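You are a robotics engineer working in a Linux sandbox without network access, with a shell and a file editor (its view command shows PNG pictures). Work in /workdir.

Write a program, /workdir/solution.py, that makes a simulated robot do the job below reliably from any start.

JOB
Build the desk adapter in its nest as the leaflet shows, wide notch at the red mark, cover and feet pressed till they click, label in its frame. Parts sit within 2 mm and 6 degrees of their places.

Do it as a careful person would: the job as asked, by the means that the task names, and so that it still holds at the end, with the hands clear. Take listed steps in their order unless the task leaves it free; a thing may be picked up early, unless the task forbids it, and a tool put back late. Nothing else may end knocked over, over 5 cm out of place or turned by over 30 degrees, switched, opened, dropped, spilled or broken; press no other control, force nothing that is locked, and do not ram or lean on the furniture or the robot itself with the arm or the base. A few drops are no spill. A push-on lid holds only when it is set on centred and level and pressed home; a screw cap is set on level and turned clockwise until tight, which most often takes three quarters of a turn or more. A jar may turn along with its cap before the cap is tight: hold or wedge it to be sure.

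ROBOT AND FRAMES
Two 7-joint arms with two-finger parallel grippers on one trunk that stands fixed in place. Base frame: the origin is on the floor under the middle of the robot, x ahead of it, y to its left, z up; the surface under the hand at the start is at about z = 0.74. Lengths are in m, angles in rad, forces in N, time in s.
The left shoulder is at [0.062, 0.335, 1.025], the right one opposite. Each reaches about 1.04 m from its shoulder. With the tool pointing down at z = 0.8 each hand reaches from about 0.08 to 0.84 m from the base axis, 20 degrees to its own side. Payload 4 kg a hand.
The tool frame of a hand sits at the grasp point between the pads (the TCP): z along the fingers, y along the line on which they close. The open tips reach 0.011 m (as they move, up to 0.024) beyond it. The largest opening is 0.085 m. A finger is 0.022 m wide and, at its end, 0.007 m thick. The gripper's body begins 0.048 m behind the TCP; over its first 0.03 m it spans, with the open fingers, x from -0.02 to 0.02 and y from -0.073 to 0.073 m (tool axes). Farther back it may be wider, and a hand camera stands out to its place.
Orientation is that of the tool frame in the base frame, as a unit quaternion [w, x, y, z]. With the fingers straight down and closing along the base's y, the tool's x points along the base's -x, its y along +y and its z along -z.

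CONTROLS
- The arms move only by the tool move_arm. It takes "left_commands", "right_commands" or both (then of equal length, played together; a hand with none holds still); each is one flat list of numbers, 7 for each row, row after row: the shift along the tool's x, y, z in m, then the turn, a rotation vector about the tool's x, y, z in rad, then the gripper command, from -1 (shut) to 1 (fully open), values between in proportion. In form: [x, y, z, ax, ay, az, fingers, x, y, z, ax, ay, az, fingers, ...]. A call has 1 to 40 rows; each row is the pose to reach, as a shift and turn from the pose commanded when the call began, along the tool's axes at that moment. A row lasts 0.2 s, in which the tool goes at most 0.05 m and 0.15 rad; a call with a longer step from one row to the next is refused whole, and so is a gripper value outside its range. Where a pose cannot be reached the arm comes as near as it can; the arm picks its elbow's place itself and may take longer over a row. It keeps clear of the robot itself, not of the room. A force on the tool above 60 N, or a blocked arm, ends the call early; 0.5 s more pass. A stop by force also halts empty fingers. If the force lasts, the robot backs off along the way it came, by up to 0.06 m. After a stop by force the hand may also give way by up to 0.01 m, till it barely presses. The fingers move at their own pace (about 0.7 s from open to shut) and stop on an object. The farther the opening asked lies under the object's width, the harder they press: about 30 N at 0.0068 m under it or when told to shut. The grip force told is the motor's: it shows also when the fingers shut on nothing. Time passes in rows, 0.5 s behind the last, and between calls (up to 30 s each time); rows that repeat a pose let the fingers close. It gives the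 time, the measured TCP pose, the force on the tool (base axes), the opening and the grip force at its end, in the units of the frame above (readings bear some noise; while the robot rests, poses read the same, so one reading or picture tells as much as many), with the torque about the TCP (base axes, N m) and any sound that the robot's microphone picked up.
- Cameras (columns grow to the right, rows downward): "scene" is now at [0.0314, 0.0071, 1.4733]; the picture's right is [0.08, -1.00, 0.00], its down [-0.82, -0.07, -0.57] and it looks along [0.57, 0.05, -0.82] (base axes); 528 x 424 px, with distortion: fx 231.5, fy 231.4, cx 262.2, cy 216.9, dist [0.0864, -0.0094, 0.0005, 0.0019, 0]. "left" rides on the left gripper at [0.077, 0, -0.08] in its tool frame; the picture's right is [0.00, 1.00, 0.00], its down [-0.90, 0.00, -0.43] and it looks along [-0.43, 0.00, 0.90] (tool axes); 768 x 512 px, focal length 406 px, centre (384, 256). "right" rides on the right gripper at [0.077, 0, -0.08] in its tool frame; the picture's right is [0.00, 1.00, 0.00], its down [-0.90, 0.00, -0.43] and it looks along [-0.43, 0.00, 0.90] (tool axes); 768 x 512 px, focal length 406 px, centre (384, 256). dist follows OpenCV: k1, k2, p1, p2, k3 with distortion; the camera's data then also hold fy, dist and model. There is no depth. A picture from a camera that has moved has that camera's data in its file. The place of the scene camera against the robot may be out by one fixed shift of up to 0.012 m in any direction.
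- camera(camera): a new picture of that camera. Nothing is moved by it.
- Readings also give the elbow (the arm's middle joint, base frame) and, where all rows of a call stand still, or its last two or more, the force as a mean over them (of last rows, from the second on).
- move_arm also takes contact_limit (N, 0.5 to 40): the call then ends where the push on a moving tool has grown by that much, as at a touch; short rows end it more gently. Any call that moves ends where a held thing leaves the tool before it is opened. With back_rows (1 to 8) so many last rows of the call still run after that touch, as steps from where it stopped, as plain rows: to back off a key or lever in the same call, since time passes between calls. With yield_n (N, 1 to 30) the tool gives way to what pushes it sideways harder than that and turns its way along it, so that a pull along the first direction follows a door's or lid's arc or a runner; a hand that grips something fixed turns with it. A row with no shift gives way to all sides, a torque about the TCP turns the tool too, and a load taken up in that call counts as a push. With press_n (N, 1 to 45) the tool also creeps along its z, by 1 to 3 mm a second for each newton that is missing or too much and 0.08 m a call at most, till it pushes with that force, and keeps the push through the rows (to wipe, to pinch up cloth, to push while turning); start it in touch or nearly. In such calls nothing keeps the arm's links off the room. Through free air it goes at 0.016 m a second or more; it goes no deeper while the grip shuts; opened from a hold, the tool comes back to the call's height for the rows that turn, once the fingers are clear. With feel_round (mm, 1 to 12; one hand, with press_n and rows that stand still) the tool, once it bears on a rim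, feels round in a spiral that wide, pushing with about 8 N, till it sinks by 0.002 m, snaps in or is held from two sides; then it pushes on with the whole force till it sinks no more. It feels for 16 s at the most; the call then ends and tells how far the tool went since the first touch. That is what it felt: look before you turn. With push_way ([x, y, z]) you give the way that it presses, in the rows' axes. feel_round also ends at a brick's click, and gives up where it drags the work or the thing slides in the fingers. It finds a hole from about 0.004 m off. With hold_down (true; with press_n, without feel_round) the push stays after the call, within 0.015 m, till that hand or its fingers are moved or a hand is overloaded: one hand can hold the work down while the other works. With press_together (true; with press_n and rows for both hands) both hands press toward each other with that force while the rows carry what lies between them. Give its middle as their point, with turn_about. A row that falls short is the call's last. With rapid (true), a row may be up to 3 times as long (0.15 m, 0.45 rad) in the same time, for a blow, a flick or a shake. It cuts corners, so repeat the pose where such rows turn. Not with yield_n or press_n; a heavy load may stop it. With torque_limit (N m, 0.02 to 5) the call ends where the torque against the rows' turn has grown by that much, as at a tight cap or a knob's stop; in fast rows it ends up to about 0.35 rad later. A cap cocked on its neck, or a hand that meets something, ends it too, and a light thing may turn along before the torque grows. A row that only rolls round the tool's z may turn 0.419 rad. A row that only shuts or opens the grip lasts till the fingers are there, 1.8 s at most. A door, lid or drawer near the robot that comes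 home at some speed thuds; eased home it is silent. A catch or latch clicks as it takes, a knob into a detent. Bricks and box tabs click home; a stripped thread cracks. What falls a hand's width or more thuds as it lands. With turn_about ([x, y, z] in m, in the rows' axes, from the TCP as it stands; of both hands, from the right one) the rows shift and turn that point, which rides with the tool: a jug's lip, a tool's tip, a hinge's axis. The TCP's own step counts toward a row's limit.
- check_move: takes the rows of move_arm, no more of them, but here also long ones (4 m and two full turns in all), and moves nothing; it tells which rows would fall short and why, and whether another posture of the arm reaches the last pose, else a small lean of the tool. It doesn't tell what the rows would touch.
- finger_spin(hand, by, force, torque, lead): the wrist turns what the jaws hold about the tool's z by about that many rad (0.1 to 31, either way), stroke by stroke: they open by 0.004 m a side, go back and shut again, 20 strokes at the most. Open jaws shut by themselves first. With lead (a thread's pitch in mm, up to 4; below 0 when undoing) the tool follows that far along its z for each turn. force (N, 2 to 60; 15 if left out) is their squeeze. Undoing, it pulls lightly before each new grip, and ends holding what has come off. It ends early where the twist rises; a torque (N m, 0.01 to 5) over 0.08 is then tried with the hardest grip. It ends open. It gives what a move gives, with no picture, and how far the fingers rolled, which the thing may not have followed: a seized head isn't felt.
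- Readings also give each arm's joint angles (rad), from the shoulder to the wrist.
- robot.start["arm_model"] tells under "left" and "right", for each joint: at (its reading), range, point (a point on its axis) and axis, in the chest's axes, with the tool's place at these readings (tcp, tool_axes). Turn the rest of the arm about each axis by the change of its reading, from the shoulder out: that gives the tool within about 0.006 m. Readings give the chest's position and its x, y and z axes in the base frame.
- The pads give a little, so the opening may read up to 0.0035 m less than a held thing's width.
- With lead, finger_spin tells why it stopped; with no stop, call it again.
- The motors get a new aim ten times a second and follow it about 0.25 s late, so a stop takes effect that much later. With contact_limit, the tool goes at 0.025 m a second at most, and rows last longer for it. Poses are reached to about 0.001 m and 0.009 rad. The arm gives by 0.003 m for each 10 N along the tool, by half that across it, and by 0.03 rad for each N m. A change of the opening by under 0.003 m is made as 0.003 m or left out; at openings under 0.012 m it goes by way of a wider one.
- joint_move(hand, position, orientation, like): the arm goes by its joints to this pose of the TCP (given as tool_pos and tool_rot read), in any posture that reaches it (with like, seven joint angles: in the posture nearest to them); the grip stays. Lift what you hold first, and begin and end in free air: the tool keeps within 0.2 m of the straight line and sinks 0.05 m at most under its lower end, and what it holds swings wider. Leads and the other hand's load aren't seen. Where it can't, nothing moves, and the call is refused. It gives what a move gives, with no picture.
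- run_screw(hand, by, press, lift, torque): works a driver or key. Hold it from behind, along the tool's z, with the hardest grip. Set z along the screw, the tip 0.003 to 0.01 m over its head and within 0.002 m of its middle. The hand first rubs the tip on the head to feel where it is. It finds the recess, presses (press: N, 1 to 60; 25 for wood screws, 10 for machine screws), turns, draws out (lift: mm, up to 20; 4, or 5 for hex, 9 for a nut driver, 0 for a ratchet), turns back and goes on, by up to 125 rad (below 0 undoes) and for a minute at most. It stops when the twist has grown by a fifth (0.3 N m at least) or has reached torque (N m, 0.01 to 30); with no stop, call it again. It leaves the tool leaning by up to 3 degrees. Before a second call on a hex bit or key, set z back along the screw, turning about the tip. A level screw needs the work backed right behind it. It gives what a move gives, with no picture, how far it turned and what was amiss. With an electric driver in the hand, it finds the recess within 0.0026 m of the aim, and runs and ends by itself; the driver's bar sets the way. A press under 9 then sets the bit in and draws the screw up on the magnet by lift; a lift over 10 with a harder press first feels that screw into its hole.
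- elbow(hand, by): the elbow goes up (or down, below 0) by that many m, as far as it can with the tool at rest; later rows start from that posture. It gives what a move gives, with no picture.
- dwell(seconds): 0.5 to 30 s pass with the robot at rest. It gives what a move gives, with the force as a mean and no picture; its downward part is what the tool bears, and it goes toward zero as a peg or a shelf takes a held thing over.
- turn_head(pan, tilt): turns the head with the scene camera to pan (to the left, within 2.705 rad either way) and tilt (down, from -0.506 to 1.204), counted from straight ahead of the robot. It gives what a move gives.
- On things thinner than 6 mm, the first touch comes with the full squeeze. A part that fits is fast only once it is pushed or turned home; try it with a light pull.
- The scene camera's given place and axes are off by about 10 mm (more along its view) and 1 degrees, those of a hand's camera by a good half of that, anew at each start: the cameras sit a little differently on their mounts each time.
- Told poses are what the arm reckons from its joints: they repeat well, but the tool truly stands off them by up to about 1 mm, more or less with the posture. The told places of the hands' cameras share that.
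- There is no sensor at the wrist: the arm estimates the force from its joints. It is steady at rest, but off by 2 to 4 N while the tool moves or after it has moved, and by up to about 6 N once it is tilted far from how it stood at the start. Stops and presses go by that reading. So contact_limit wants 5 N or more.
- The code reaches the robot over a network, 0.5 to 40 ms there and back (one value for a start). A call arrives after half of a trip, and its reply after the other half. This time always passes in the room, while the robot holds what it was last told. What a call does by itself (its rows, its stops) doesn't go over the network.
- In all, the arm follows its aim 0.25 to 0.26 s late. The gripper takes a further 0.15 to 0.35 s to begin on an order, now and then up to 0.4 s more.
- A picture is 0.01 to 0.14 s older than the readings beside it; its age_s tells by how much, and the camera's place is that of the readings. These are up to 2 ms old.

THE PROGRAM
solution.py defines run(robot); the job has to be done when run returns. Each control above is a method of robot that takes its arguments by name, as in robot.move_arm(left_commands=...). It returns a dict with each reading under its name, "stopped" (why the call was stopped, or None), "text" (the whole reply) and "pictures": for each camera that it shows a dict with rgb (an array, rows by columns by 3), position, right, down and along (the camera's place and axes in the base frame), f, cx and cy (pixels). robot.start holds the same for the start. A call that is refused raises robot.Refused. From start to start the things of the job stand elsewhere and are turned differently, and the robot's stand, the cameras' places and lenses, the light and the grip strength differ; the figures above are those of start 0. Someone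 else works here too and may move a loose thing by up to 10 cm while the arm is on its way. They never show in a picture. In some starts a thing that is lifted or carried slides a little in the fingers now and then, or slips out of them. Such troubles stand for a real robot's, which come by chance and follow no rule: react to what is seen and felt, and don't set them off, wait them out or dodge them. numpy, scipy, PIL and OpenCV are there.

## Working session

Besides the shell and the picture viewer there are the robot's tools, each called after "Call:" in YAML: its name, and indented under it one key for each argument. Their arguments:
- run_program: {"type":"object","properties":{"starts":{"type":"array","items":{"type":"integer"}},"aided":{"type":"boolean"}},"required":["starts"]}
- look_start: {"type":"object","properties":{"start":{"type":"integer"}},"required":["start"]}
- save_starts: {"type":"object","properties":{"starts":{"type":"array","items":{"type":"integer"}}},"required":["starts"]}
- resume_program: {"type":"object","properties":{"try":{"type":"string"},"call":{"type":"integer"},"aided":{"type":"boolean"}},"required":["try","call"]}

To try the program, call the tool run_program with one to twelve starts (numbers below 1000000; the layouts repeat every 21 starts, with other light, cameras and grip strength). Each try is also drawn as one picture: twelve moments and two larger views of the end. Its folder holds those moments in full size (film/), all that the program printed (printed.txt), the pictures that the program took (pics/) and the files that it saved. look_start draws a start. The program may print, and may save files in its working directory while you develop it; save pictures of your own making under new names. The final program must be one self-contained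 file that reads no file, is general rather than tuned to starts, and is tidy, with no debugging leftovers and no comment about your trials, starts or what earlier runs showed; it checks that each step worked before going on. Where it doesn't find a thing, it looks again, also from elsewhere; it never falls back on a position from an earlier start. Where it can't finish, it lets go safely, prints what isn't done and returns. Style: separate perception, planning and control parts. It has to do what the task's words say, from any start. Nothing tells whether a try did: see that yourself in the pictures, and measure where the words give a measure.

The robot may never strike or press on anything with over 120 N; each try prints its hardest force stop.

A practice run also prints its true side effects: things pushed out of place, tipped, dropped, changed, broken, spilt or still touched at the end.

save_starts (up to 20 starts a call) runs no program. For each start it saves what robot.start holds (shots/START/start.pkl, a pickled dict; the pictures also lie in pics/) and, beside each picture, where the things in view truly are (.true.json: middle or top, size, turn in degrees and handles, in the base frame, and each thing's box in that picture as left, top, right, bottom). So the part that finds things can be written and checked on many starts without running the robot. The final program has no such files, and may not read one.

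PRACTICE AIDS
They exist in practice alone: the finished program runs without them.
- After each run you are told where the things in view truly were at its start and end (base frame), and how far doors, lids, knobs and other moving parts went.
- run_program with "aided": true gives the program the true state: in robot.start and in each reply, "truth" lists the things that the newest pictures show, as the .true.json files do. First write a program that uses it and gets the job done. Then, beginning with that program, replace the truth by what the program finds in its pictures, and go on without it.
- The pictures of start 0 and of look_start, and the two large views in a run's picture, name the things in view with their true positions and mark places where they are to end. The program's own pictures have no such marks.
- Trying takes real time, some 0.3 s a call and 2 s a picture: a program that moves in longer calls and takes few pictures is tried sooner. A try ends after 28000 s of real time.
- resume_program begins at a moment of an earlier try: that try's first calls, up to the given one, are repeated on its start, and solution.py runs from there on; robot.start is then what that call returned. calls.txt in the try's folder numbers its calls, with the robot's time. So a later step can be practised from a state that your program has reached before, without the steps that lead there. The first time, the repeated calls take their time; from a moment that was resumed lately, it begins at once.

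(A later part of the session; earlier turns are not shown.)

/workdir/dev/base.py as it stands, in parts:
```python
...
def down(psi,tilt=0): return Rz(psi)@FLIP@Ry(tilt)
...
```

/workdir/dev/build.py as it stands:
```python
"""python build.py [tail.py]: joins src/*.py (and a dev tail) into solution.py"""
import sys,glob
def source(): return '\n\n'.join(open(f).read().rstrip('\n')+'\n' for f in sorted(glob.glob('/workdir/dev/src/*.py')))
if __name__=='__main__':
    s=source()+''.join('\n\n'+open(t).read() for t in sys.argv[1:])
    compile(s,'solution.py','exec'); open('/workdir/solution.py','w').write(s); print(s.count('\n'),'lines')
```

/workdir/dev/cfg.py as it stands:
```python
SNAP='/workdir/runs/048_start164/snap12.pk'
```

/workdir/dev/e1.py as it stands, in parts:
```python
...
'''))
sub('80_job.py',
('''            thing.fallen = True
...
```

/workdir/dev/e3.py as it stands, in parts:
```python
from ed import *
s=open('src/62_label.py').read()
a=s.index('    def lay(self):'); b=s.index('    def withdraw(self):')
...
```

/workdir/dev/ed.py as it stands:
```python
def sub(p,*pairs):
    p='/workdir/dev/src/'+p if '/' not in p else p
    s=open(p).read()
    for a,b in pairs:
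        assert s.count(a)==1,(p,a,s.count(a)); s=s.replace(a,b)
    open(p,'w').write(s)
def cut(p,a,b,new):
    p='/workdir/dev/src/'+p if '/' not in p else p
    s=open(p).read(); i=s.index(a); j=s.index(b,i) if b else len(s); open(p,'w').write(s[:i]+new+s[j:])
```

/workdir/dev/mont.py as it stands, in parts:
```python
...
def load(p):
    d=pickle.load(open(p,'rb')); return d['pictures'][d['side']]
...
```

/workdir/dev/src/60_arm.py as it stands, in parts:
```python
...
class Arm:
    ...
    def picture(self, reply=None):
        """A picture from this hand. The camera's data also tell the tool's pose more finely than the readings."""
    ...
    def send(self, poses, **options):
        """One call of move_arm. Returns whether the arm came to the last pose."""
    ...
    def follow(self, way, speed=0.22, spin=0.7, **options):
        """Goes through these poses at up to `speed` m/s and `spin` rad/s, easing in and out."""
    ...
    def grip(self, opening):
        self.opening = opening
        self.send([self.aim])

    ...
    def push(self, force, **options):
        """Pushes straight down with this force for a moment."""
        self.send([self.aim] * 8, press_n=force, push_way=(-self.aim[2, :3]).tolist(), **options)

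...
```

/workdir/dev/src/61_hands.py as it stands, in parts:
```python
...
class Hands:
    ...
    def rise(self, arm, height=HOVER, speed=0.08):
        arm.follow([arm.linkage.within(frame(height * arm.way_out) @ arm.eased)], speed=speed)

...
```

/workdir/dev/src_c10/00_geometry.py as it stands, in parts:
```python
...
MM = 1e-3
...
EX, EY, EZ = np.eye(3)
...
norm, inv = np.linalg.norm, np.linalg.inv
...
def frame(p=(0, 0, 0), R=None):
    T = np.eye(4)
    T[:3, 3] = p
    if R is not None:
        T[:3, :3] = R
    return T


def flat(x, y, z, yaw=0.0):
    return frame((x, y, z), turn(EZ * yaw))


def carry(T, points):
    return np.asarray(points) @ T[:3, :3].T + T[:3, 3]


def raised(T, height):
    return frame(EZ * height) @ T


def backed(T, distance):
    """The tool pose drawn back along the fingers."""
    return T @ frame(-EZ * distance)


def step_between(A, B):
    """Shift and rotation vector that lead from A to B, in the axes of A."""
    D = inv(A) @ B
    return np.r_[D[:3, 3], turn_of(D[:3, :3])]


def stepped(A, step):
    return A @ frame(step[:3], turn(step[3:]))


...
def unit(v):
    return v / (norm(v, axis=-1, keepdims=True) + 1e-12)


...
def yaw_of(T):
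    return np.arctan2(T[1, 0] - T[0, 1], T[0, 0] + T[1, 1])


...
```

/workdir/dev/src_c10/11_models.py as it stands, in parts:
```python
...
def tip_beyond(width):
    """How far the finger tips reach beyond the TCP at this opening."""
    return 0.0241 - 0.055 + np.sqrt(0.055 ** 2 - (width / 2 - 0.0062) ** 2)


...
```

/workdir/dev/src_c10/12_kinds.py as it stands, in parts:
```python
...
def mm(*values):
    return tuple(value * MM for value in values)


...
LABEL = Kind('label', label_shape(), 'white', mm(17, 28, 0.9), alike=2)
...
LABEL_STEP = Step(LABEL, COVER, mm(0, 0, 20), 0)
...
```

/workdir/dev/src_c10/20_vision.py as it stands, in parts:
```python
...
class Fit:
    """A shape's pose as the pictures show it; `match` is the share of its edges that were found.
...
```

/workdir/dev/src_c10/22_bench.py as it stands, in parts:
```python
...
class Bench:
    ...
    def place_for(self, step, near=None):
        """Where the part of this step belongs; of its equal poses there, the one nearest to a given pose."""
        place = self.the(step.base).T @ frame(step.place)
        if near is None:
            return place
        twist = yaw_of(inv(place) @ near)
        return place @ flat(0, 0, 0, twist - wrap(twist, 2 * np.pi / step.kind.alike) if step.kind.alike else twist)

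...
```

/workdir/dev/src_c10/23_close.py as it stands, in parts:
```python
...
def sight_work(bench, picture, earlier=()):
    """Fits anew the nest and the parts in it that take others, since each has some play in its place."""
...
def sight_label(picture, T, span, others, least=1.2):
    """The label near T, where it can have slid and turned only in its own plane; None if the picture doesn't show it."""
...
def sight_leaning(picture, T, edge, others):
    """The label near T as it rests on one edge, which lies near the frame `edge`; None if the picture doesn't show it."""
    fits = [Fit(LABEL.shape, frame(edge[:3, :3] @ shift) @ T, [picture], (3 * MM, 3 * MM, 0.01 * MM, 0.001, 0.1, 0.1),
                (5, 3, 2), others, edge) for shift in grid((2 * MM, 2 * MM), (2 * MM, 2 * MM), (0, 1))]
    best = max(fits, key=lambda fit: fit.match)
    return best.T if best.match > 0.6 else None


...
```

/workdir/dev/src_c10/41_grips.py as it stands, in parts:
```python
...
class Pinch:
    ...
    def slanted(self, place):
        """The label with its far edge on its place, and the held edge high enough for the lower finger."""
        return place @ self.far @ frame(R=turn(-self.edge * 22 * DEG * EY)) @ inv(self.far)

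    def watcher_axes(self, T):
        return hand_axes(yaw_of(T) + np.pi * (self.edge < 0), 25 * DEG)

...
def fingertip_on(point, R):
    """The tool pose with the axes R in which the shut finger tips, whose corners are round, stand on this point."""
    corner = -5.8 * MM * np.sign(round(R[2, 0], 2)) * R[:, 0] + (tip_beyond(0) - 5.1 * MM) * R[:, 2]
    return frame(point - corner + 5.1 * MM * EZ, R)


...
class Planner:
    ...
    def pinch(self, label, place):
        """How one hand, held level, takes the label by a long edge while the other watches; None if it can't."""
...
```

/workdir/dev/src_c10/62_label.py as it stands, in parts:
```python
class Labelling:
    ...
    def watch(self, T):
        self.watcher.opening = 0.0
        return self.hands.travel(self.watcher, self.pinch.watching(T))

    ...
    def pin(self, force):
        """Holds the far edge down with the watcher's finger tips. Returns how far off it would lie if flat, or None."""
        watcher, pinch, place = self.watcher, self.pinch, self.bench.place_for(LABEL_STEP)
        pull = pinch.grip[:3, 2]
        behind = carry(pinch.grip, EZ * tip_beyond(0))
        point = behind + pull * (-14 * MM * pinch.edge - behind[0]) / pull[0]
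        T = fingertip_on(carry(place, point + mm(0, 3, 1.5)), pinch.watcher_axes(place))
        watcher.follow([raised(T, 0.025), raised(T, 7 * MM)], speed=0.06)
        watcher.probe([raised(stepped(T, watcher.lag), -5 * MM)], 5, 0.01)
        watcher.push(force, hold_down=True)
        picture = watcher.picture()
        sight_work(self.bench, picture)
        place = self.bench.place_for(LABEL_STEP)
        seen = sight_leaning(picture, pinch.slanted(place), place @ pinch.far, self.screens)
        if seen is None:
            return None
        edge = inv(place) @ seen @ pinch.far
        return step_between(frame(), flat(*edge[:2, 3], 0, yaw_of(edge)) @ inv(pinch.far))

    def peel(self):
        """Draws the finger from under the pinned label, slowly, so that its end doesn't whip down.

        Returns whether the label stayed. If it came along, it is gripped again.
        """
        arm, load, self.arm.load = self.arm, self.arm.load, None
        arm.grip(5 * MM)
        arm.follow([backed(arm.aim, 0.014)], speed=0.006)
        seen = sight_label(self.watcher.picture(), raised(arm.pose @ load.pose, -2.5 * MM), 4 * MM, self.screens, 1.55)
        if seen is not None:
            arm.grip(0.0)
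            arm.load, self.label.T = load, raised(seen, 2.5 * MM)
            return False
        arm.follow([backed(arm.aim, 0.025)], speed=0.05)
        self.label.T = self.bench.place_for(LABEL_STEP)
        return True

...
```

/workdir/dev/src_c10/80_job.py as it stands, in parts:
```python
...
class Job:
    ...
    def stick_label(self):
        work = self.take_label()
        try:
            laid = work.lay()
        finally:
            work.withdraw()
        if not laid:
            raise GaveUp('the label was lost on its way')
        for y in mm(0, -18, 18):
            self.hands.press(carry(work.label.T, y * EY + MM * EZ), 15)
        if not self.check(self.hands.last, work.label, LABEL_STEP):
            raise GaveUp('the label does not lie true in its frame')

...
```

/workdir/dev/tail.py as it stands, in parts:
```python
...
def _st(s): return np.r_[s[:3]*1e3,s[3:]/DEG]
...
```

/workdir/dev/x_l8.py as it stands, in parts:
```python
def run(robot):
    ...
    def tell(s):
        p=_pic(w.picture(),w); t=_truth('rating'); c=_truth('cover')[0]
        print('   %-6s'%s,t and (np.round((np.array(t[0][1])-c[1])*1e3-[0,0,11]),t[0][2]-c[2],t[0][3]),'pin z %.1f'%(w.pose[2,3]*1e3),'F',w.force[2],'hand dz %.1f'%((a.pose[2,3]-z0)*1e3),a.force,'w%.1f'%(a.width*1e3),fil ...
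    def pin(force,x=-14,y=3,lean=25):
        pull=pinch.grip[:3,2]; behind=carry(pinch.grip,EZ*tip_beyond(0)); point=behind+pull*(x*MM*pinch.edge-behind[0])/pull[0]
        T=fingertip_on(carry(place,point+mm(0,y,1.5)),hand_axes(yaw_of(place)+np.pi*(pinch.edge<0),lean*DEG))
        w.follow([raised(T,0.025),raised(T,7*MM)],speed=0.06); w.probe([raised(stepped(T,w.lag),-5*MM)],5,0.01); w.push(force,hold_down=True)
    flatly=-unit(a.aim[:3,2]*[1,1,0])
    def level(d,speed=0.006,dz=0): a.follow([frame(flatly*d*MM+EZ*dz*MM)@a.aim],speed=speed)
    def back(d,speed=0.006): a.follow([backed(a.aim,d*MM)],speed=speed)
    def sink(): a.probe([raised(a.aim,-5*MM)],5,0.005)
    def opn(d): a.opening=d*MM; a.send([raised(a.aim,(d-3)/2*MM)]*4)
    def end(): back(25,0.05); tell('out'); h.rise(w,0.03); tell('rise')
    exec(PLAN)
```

View /workdir/dev/v.png

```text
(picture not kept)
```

```bash
cd /workdir/dev; cat queue.txt; ls /workdir/runs | tail -4; python - <<'EOF'
import pickle,cv2,numpy as np,glob
fs=sorted(glob.glob('/workdir/runs/051_start164/p0[1-9]??.pk')); print(len(fs)); row=[]
for k in (0,1,2,5,8,9):
    im=cv2.imdecode(pickle.load(open(fs[k],'rb'))['jpg'],1)[190:420,270:590,::-1]
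    row.append(cv2.putText(cv2.resize((255*(im/255.)**.8).astype('u1'),None,fx=1.5,fy=1.5,interpolation=cv2.INTER_CUBIC),'%d'%k,(4,16),0,.5,(0,255,255),1))
cv2.imwrite('v.png',np.vstack([np.hstack(row[:3]),np.hstack(row[3:])]))
EOF
grep -n "def sight_label" -A48 src/23_close.py; grep -n "def label_shape" -A8 src/11_models.py
```

```text
049_start164
050_start164
051_start164
052_start164
10
122:def sight_label(picture, T, span, others, least=1.2):
123-    """The label near T, where it can have slid and turned only in its own plane; None if the picture doesn't show it."""
124-    shifts, fits = grid((span, 0.7 * MM), (span, 0.7 * MM), (0, 1)) @ T[:3, :3].T, []
125-    for yaw in grid((0.5, 0.05))[:, 0]:
126-        guess = T @ flat(0, 0, 0, yaw)
127-        guess = frame(shifts[picture.agreement(LABEL.shape, guess, shifts, 2.0, others).argmax()]) @ guess
128-        fit = Fit(LABEL.shape, guess, [picture], (3 * MM, 3 * MM, 0.02 * MM, 0.002, 0.002, 0.1), (4, 2), others, guess)
129-        shares = picture.tint_shares(LABEL.shape, fit.T, others)
130-        fits.append((fit.match + (shares.mean() if len(shares) > 5 else 0), fit.T))
131-    score, T = max(fits, key=lambda pair: pair[0])
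132-    return T if score > least else None
133-
134-
135-def sight_leaning(picture, T, edge, others):
136-    """The label near T as it rests on one edge, which lies near the frame `edge`; None if the picture doesn't show it."""
137-    fits = [Fit(LABEL.shape, frame(edge[:3, :3] @ shift) @ T, [picture], (3 * MM, 3 * MM, 0.01 * MM, 0.001, 0.1, 0.1),
138-                (5, 3, 2), others, edge) for shift in grid((2 * MM, 2 * MM), (2 * MM, 2 * MM), (0, 1))]
139-    best = max(fits, key=lambda fit: fit.match)
140-    return best.T if best.match > 0.6 else None
141-
142-
143-def notch_evidence(picture, T):
144-    """Over 0 if the nearer end of the cover at T has the notch that it should have, under 0 if it has the other."""
145-    end, xs = np.sign(carry(inv(T), picture.eye)[1]), np.arange(-14, 14.1, 0.25)
146-    wall = np.stack(np.broadcast_arrays(xs, 62 * end, np.linspace(1, 3.3, 5)[:, None]), -1) * MM
147-    colours = picture.look_up(picture.smooth, carry(T, wall)).mean(0)
148-    steps = norm(colours[4:] - colours[:-4], axis=1)
149-    wide, narrow = (sum(steps[abs(xs[2:-2] - k * half) < 0.9].max() for k in (1, -1)) for half in NOTCHES)
150-    return end * np.log((wide + 4) / (narrow + 4))
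151-
152-
153-def proud(shape, T, place):
154-    """How far the highest corner of a thing stands over where it belongs."""
155-    return (carry(T, shape.corners) - carry(place, shape.corners))[:, 2].max()
156-
157-
158-def sits_right(kind, T, place):
159-    """Whether a part at T is as near to its place as the job asks."""
160-    off = carry(T, kind.shape.bounds.mean(0)) - carry(place, kind.shape.bounds.mean(0))
161-    return norm(off[:2]) < 1.8 * MM and proud(kind.shape, T, place) < 2.5 * MM and twist_between(kind, T, place) < 5 * DEG
162-
163-
164-def inspect(bench, thing, step, pictures):
165-    """Whether the pictures show the part sitting in its place, and the fit that they bear out best."""
166-    shape, others = thing.kind.shape, bench.screens(thing)
167-    place = bench.place_for(step, near=thing.T)
168-    seated = Fit(shape, place, pictures, (MM, MM, 0.1 * MM + step.snap / 4, 0.001, 0.001, 0.03), (6, 3, 2), others)
169-    free = max((Fit(shape, T, pictures, FREELY, (8, 5, 3, 2), others) for T in (seated.T, thing.T)), key=lambda fit: fit.match)
170-    best = free if free.match > seated.match + 0.12 / len(pictures) else seated
178:def label_shape():
179-    s = Shape(1.0)
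180-    s.block((-17, -28, 0.5), (17, 28, 0.9))
181-    s.outline(17.15, 28.2, 0.9, 0.5)
182-    s.paint('white', (-17, -28, 0.9), (17, 28, 0.9), 5)
183-    return s.done()
184-
185-
186-def feeder_shape():
```

View /workdir/dev/v.png

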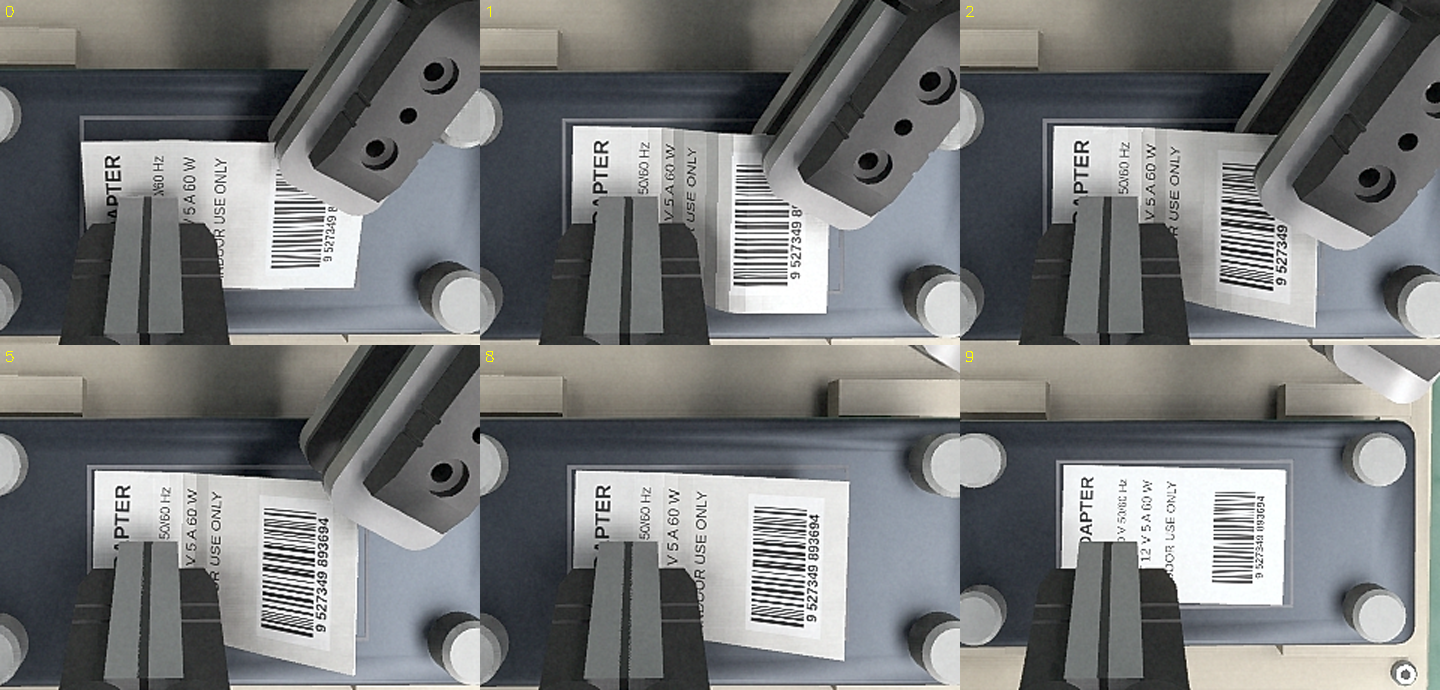

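```bash
cd /workdir/dev
python - <<'EOF'
from ed import *
sub('./x_l8.py',("""h.rise(w,0.03); tell('rise')""","""h.rise(w,0.03,0.03); W.watch(place); p=w.picture(); sight_work(b,p); pl=b.place_for(LABEL_STEP); f=max((Fit(LABEL.shape,stepped(pl,[x,y,0,0,0,0]),[p],(3*MM,3*MM,.01*MM,.001,.001,.1),(6,3,2),[]) for x in mm(-1,0,1) for y in mm(-1,0,1)),key=lambda f:f.match); tell('rise'); print('   seen',_st(step_between(pl,f.T))[[0,1,5]],'m%.2f'%f.match,file=res)"""),
("""w.push(force,hold_down=True)
""","""w.push(force,hold_down=True)
        p=w.picture(); sight_work(b,p); pl=b.place_for(LABEL_STEP); seen=sight_leaning(p,pinch.slanted(pl),pl@pinch.far,W.screens)
        if seen is not None: e=inv(pl)@seen@pinch.far; print('   pinned',_st(step_between(frame(),flat(*e[:2,3],0,yaw_of(e))@inv(pinch.far)))[[0,1,5]],file=res)
"""),
("""point=behind+pull*(x*MM*pinch.edge-behind[0])/pull[0]""","point=EX*x*MM*pinch.edge"),
("""    def opn(d): a.opening=d*MM; a.send([raised(a.aim,(d-3)/2*MM)]*4)""","""    def opn(d,s=0): a.opening=d*MM; a.send([frame(place[:3,1]*s*MM)@raised(a.aim,(d-3)/2*MM)]*4)
    def go(f,x,y,d=12,s=0): pin(f,x,y); opn(d,s); tell('open'); level(15,.01); tell('level'); end()"""),
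("def end(): back(25,0.05); tell('out'); ","def end(): back(25,0.05); "))
EOF
cat > queue.txt <<'EOF'
go(10,-13,12)
go(10,-13,16)
go(10,-11,18,12,2)
go(7,-13,14,12,2)
go(14,-13,10,12,2)
EOF
rm -f results.txt; python build.py tail.py x_l8.py cfg.py
```

```text
2580 lines
```

Call:
resume_program:
  try: "048_start164"
  call: 360
  aided: true

```text
start 164: the program ran to its end; ended at 587 s after 18 calls; force stops 0; side effects: none; picture: runs/053_start164/film.png
truly, at the start (base frame, m): lower shell middle [0.463, -0.072, 0.749], turned 37.0 degrees; shield channel middle [0.649, -0.122, 0.752], turned -15.0 degrees; finished circuit board middle [0.433, -0.247, 0.75], turned 96.0 degrees; grey inlet middle [0.768, -0.293, 0.752], turned 139.0 degrees; orange output block middle [0.69, -0.216, 0.752], turned -26.0 degrees; blue thermal pad middle [0.726, 0.151, 0.759], turned -85.0 degrees; copper shield can middle [0.796, -0.064, 0.752], turned 14.0 degrees; rating label middle [0.469, 0.315, 0.816], turned -103.0 degrees; desk adapter cover middle [0.459, 0.086, 0.75], turned 105.0 degrees; rubber foot middle [0.748, 0.309, 0.746], turned -90.0 degrees; rubber foot middle [0.731, -0.111, 0.746], turned 175.0 degrees; rubber foot middle [0.737, -0.045, 0.746], turned 13.0 degrees; rubber foot middle [0.603, 0.167, 0.746], turned 121.0 degrees; label feeder middle [0.523, 0.303, 0.777], turned -103.0 degrees; mains inlet middle [0.582, 0.458, 0.758], turned -90.0 degrees; small parts holder middle [0.722, 0.196, 0.749], turned -85.0 degrees
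truly, at the end (base frame, m): lower shell middle [0.66, 0.035, 0.761], turned -90.0 degrees; orange output block middle [0.606, 0.034, 0.767], turned -89.0 degrees; rating label middle [0.659, 0.035, 0.791], turned -90.0 degrees; desk adapter cover middle [0.66, 0.035, 0.78], turned -89.0 degrees; rubber foot middle [0.709, 0.016, 0.793], turned -59.0 degrees; rubber foot middle [0.709, 0.054, 0.793], turned -116.0 degrees; rubber foot middle [0.611, 0.015, 0.793], turned -78.0 degrees; rubber foot middle [0.611, 0.053, 0.793], turned 29.0 degrees; small parts holder middle [0.722, 0.196, 0.749], turned -85.0 degrees; leaflet middle [0.932, 0.055, 0.873], turned -90.0 degrees; label feeder middle [0.523, 0.303, 0.777], turned -103.0 degrees; mains inlet middle [0.582, 0.458, 0.758], turned -90.0 degrees; yellow transformer middle [0.712, 0.465, 0.762], turned -90.0 degrees; brown capacitor middle [0.646, 0.471, 0.764], turned -90.0 degrees; pink parts holder middle [0.65, 0.503, 0.745], turned -90.0 degrees
go(10,-13,12)
```

```bash
cd /workdir/dev; cut -c1-130 results.txt
```

```text
>> 053_start164 go(10,-13,12)
   pinned [-0.38 -0.51  0.15]
   open   (array([ 2.,  1., 10.]), -1.0, 37) pin z 816.5 F 9.6 hand dz 5.1 [ 2.   0.9 -4.3] w11.5
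   level  (array([1., 1., 8.]), -1.0, 27) pin z 816.4 F 9.6 hand dz 4.7 [ 3.7  0.8 -3.7] w11.5
   rise   (array([-1.,  0.,  0.]), -1.0, 0) pin z 866.7 F -2.4 hand dz 12.2 [ 2.2  0.4 -6.5] w11.8
   seen [-0.18 -0.63 -0.47] m0.94
```

Call:
resume_program:
  try: "048_start164"
  call: 360
  aided: true

```text
start 164: the program ran to its end; ended at 587 s after 18 calls; force stops 0; side effects: none; picture: runs/054_start164/film.png
truly, at the start (base frame, m): lower shell middle [0.463, -0.072, 0.749], turned 37.0 degrees; shield channel middle [0.649, -0.122, 0.752], turned -15.0 degrees; finished circuit board middle [0.433, -0.247, 0.75], turned 96.0 degrees; grey inlet middle [0.768, -0.293, 0.752], turned 139.0 degrees; orange output block middle [0.69, -0.216, 0.752], turned -26.0 degrees; blue thermal pad middle [0.726, 0.151, 0.759], turned -85.0 degrees; copper shield can middle [0.796, -0.064, 0.752], turned 14.0 degrees; rating label middle [0.469, 0.315, 0.816], turned -103.0 degrees; desk adapter cover middle [0.459, 0.086, 0.75], turned 105.0 degrees; rubber foot middle [0.748, 0.309, 0.746], turned -90.0 degrees; rubber foot middle [0.731, -0.111, 0.746], turned 175.0 degrees; rubber foot middle [0.737, -0.045, 0.746], turned 13.0 degrees; rubber foot middle [0.603, 0.167, 0.746], turned 121.0 degrees; label feeder middle [0.523, 0.303, 0.777], turned -103.0 degrees; mains inlet middle [0.582, 0.458, 0.758], turned -90.0 degrees; small parts holder middle [0.722, 0.196, 0.749], turned -85.0 degrees
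truly, at the end (base frame, m): lower shell middle [0.66, 0.035, 0.761], turned -90.0 degrees; orange output block middle [0.606, 0.034, 0.767], turned -89.0 degrees; rating label middle [0.66, 0.035, 0.791], turned -90.0 degrees; desk adapter cover middle [0.66, 0.035, 0.78], turned -89.0 degrees; rubber foot middle [0.709, 0.016, 0.793], turned -59.0 degrees; rubber foot middle [0.709, 0.054, 0.793], turned -116.0 degrees; rubber foot middle [0.611, 0.015, 0.793], turned -78.0 degrees; rubber foot middle [0.611, 0.053, 0.793], turned 29.0 degrees; small parts holder middle [0.722, 0.196, 0.749], turned -85.0 degrees; leaflet middle [0.932, 0.055, 0.873], turned -90.0 degrees; label feeder middle [0.523, 0.303, 0.777], turned -103.0 degrees; mains inlet middle [0.582, 0.458, 0.758], turned -90.0 degrees; yellow transformer middle [0.712, 0.465, 0.762], turned -90.0 degrees; brown capacitor middle [0.646, 0.471, 0.764], turned -90.0 degrees; pink parts holder middle [0.65, 0.503, 0.745], turned -90.0 degrees
go(10,-13,16)
```

Call:
resume_program:
  try: "048_start164"
  call: 360
  aided: true

```text
start 164: the program ran to its end; ended at 587 s after 18 calls; force stops 0; side effects: none; picture: runs/055_start164/film.png
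truly, at the start (base frame, m): lower shell middle [0.463, -0.072, 0.749], turned 37.0 degrees; shield channel middle [0.649, -0.122, 0.752], turned -15.0 degrees; finished circuit board middle [0.433, -0.247, 0.75], turned 96.0 degrees; grey inlet middle [0.768, -0.293, 0.752], turned 139.0 degrees; orange output block middle [0.69, -0.216, 0.752], turned -26.0 degrees; blue thermal pad middle [0.726, 0.151, 0.759], turned -85.0 degrees; copper shield can middle [0.796, -0.064, 0.752], turned 14.0 degrees; rating label middle [0.469, 0.315, 0.816], turned -103.0 degrees; desk adapter cover middle [0.459, 0.086, 0.75], turned 105.0 degrees; rubber foot middle [0.748, 0.309, 0.746], turned -90.0 degrees; rubber foot middle [0.731, -0.111, 0.746], turned 175.0 degrees; rubber foot middle [0.737, -0.045, 0.746], turned 13.0 degrees; rubber foot middle [0.603, 0.167, 0.746], turned 121.0 degrees; label feeder middle [0.523, 0.303, 0.777], turned -103.0 degrees; mains inlet middle [0.582, 0.458, 0.758], turned -90.0 degrees; small parts holder middle [0.722, 0.196, 0.749], turned -85.0 degrees
truly, at the end (base frame, m): lower shell middle [0.66, 0.035, 0.761], turned -90.0 degrees; orange output block middle [0.606, 0.034, 0.767], turned -89.0 degrees; rating label middle [0.659, 0.036, 0.791], turned -92.0 degrees; desk adapter cover middle [0.66, 0.035, 0.78], turned -89.0 degrees; rubber foot middle [0.709, 0.016, 0.793], turned -59.0 degrees; rubber foot middle [0.709, 0.054, 0.793], turned -116.0 degrees; rubber foot middle [0.611, 0.015, 0.793], turned -78.0 degrees; rubber foot middle [0.611, 0.053, 0.793], turned 29.0 degrees; small parts holder middle [0.722, 0.196, 0.749], turned -85.0 degrees; leaflet middle [0.932, 0.055, 0.873], turned -90.0 degrees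; label feeder middle [0.523, 0.303, 0.777], turned -103.0 degrees; mains inlet middle [0.582, 0.458, 0.758], turned -90.0 degrees; yellow transformer middle [0.712, 0.465, 0.762], turned -90.0 degrees; brown capacitor middle [0.646, 0.471, 0.764], turned -90.0 degrees; pink parts holder middle [0.65, 0.503, 0.745], turned -90.0 degrees
go(10,-11,18,12,2)
```

Call:
resume_program:
  try: "048_start164"
  call: 360
  aided: true

```text
start 164: the program ran to its end; ended at 586 s after 18 calls; force stops 0; side effects: none; picture: runs/056_start164/film.png
truly, at the start (base frame, m): lower shell middle [0.463, -0.072, 0.749], turned 37.0 degrees; shield channel middle [0.649, -0.122, 0.752], turned -15.0 degrees; finished circuit board middle [0.433, -0.247, 0.75], turned 96.0 degrees; grey inlet middle [0.768, -0.293, 0.752], turned 139.0 degrees; orange output block middle [0.69, -0.216, 0.752], turned -26.0 degrees; blue thermal pad middle [0.726, 0.151, 0.759], turned -85.0 degrees; copper shield can middle [0.796, -0.064, 0.752], turned 14.0 degrees; rating label middle [0.469, 0.315, 0.816], turned -103.0 degrees; desk adapter cover middle [0.459, 0.086, 0.75], turned 105.0 degrees; rubber foot middle [0.748, 0.309, 0.746], turned -90.0 degrees; rubber foot middle [0.731, -0.111, 0.746], turned 175.0 degrees; rubber foot middle [0.737, -0.045, 0.746], turned 13.0 degrees; rubber foot middle [0.603, 0.167, 0.746], turned 121.0 degrees; label feeder middle [0.523, 0.303, 0.777], turned -103.0 degrees; mains inlet middle [0.582, 0.458, 0.758], turned -90.0 degrees; small parts holder middle [0.722, 0.196, 0.749], turned -85.0 degrees
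truly, at the end (base frame, m): lower shell middle [0.661, 0.034, 0.761], turned -90.0 degrees; orange output block middle [0.607, 0.034, 0.767], turned -89.0 degrees; rating label middle [0.66, 0.035, 0.791], turned -90.0 degrees; desk adapter cover middle [0.661, 0.034, 0.78], turned -89.0 degrees; rubber foot middle [0.71, 0.016, 0.793], turned -59.0 degrees; rubber foot middle [0.709, 0.054, 0.793], turned -116.0 degrees; rubber foot middle [0.612, 0.015, 0.793], turned -78.0 degrees; rubber foot middle [0.611, 0.053, 0.793], turned 29.0 degrees; small parts holder middle [0.722, 0.196, 0.749], turned -85.0 degrees; leaflet middle [0.932, 0.055, 0.873], turned -90.0 degrees; label feeder middle [0.523, 0.303, 0.777], turned -103.0 degrees; mains inlet middle [0.582, 0.458, 0.758], turned -90.0 degrees; yellow transformer middle [0.712, 0.465, 0.762], turned -90.0 degrees; brown capacitor middle [0.646, 0.471, 0.764], turned -90.0 degrees; pink parts holder middle [0.65, 0.503, 0.745], turned -90.0 degrees
go(7,-13,14,12,2)
```

Call:
resume_program:
  try: "048_start164"
  call: 360
  aided: true

```text
start 164: the program ran to its end; ended at 586 s after 18 calls; force stops 0; side effects: none; picture: runs/057_start164/film.png
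truly, at the start (base frame, m): lower shell middle [0.463, -0.072, 0.749], turned 37.0 degrees; shield channel middle [0.649, -0.122, 0.752], turned -15.0 degrees; finished circuit board middle [0.433, -0.247, 0.75], turned 96.0 degrees; grey inlet middle [0.768, -0.293, 0.752], turned 139.0 degrees; orange output block middle [0.69, -0.216, 0.752], turned -26.0 degrees; blue thermal pad middle [0.726, 0.151, 0.759], turned -85.0 degrees; copper shield can middle [0.796, -0.064, 0.752], turned 14.0 degrees; rating label middle [0.469, 0.315, 0.816], turned -103.0 degrees; desk adapter cover middle [0.459, 0.086, 0.75], turned 105.0 degrees; rubber foot middle [0.748, 0.309, 0.746], turned -90.0 degrees; rubber foot middle [0.731, -0.111, 0.746], turned 175.0 degrees; rubber foot middle [0.737, -0.045, 0.746], turned 13.0 degrees; rubber foot middle [0.603, 0.167, 0.746], turned 121.0 degrees; label feeder middle [0.523, 0.303, 0.777], turned -103.0 degrees; mains inlet middle [0.582, 0.458, 0.758], turned -90.0 degrees; small parts holder middle [0.722, 0.196, 0.749], turned -85.0 degrees
truly, at the end (base frame, m): lower shell middle [0.66, 0.035, 0.761], turned -90.0 degrees; orange output block middle [0.606, 0.034, 0.767], turned -89.0 degrees; rating label middle [0.66, 0.034, 0.791], turned -90.0 degrees; desk adapter cover middle [0.66, 0.035, 0.78], turned -89.0 degrees; rubber foot middle [0.709, 0.016, 0.793], turned -59.0 degrees; rubber foot middle [0.708, 0.054, 0.793], turned -116.0 degrees; rubber foot middle [0.611, 0.015, 0.793], turned -78.0 degrees; rubber foot middle [0.61, 0.053, 0.793], turned 29.0 degrees; small parts holder middle [0.722, 0.196, 0.749], turned -85.0 degrees; leaflet middle [0.932, 0.055, 0.873], turned -90.0 degrees; label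 feeder middle [0.523, 0.303, 0.777], turned -103.0 degrees; mains inlet middle [0.582, 0.458, 0.758], turned -90.0 degrees; yellow transformer middle [0.712, 0.465, 0.762], turned -90.0 degrees; brown capacitor middle [0.646, 0.471, 0.764], turned -90.0 degrees; pink parts holder middle [0.65, 0.503, 0.745], turned -90.0 degrees
go(14,-13,10,12,2)
```

```bash
cd /workdir/dev; tail -n +7 results.txt | cut -c1-80 
```

```text
>> 054_start164 go(10,-13,16)
   pinned [-0.48 -0.3   0.29]
   open   (array([ 2.,  1., 10.]), -1.0, 38) pin z 816.6 F 10.0 hand dz 5.1 [ 2.
   level  (array([ 3.,  1., 11.]), -1.0, 37) pin z 816.6 F 10.0 hand dz 5.2 [ 3.
   rise   (array([0., 0., 0.]), -1.0, 0) pin z 866.2 F -2.3 hand dz 12.2 [ 2.2  
   seen [-0.34  0.09 -0.59] m0.95
>> 055_start164 go(10,-11,18,12,2)
   pinned [-0.67 -0.48 -0.19]
   open   (array([ 1.,  2., 10.]), -3.0, 34) pin z 817.0 F 10.3 hand dz 5.1 [ 0.
   level  (array([ 2.,  2., 11.]), -3.0, 33) pin z 816.9 F 10.3 hand dz 4.7 [ 3.
   rise   (array([-1.,  1.,  0.]), -3.0, 0) pin z 866.7 F -2.0 hand dz 12.6 [ 1.
   seen [-1.13 -1.1  -2.66] m0.97
>> 056_start164 go(7,-13,14,12,2)
   pinned [-0.61 -0.62  0.56]
   open   (array([ 2.,  1., 10.]), -1.0, 42) pin z 816.9 F 8.3 hand dz 5.4 [ 1.2
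   level  (array([1., 1., 8.]), -1.0, 27) pin z 816.9 F 8.3 hand dz 4.8 [ 2.9  1
   rise   (array([-1.,  1.,  0.]), -1.0, 0) pin z 862.7 F -0.8 hand dz 12.8 [ 1.
   seen [-0.67 -0.71 -0.89] m0.96
>> 057_start164 go(14,-13,10,12,2)
   pinned [-0.31  0.08  0.11]
   open   (array([1., 2., 9.]), -1.0, 24) pin z 816.8 F 13.5 hand dz 5.3 [ 0.7  
   level  (array([0., 0., 2.]), -1.0, 7) pin z 816.5 F 13.5 hand dz 4.9 [ 3.1  0
   rise   (array([ 0., -1.,  0.]), -1.0, 0) pin z 865.4 F -2.5 hand dz 12.8 [ 2.
   seen [ 0.39  0.49 -0.63] m0.96
```

```bash
cd /workdir/dev
python - <<'EOF'
from ed import *
sub('62_label.py',
('''        """Holds the far edge down with the watcher's finger tips. Returns how far off it would lie if flat, or None."""
''','''        """Holds the far edge down near the free end. Returns how far off the label would lie if flat, or None."""
'''),
('''        pull = pinch.grip[:3, 2]
        behind = carry(pinch.grip, EZ * tip_beyond(0))
        point = behind + pull * (-14 * MM * pinch.edge - behind[0]) / pull[0]
        T = fingertip_on(carry(place, point + mm(0, 3, 1.5)), pinch.watcher_axes(place))
''','''        T = fingertip_on(carry(place, np.array(mm(-13.5 * pinch.edge, 14, 1.5))), pinch.watcher_axes(place))
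'''),
('''        """Draws the finger from under the pinned label, slowly, so that its end doesn't whip down.
''','''        """Opens the jaws, so that the pinned end sinks flat, and slowly draws the finger from under the other end.
'''),
('''        arm.grip(5 * MM)
        arm.follow([backed(arm.aim, 0.014)], speed=0.006)
        seen = sight_label(self.watcher.picture(), raised(arm.pose @ load.pose, -2.5 * MM), 4 * MM, self.screens, 1.55)
        if seen is not None:
            arm.grip(0.0)
            arm.load, self.label.T = load, raised(seen, 2.5 * MM)
            return False
        arm.follow([backed(arm.aim, 0.025)], speed=0.05)
''','''        arm.opening = 12 * MM
        arm.send([raised(arm.aim, 4.5 * MM)] * 4)
        arm.follow([frame(-0.015 * unit(arm.aim[:3, 2] * [1, 1, 0])) @ arm.aim], speed=0.01)
        seen = sight_label(self.watcher.picture(), raised(arm.pose @ load.pose, -6 * MM), 4 * MM, self.screens, 1.55)
        if seen is not None:
            arm.grip(0.0)
            arm.load, self.label.T = load, raised(seen, 6 * MM)
            return False
        arm.follow([backed(arm.aim, 0.025)], speed=0.05)
        self.hands.rise(self.watcher, 0.015, 0.03)
'''))
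sub('80_job.py',("for y in mm(0, -18, 18):","for y in mm(18, 0, -18):"))
EOF
python build.py tail.py hooks.py m1.py
```

```text
2598 lines
```

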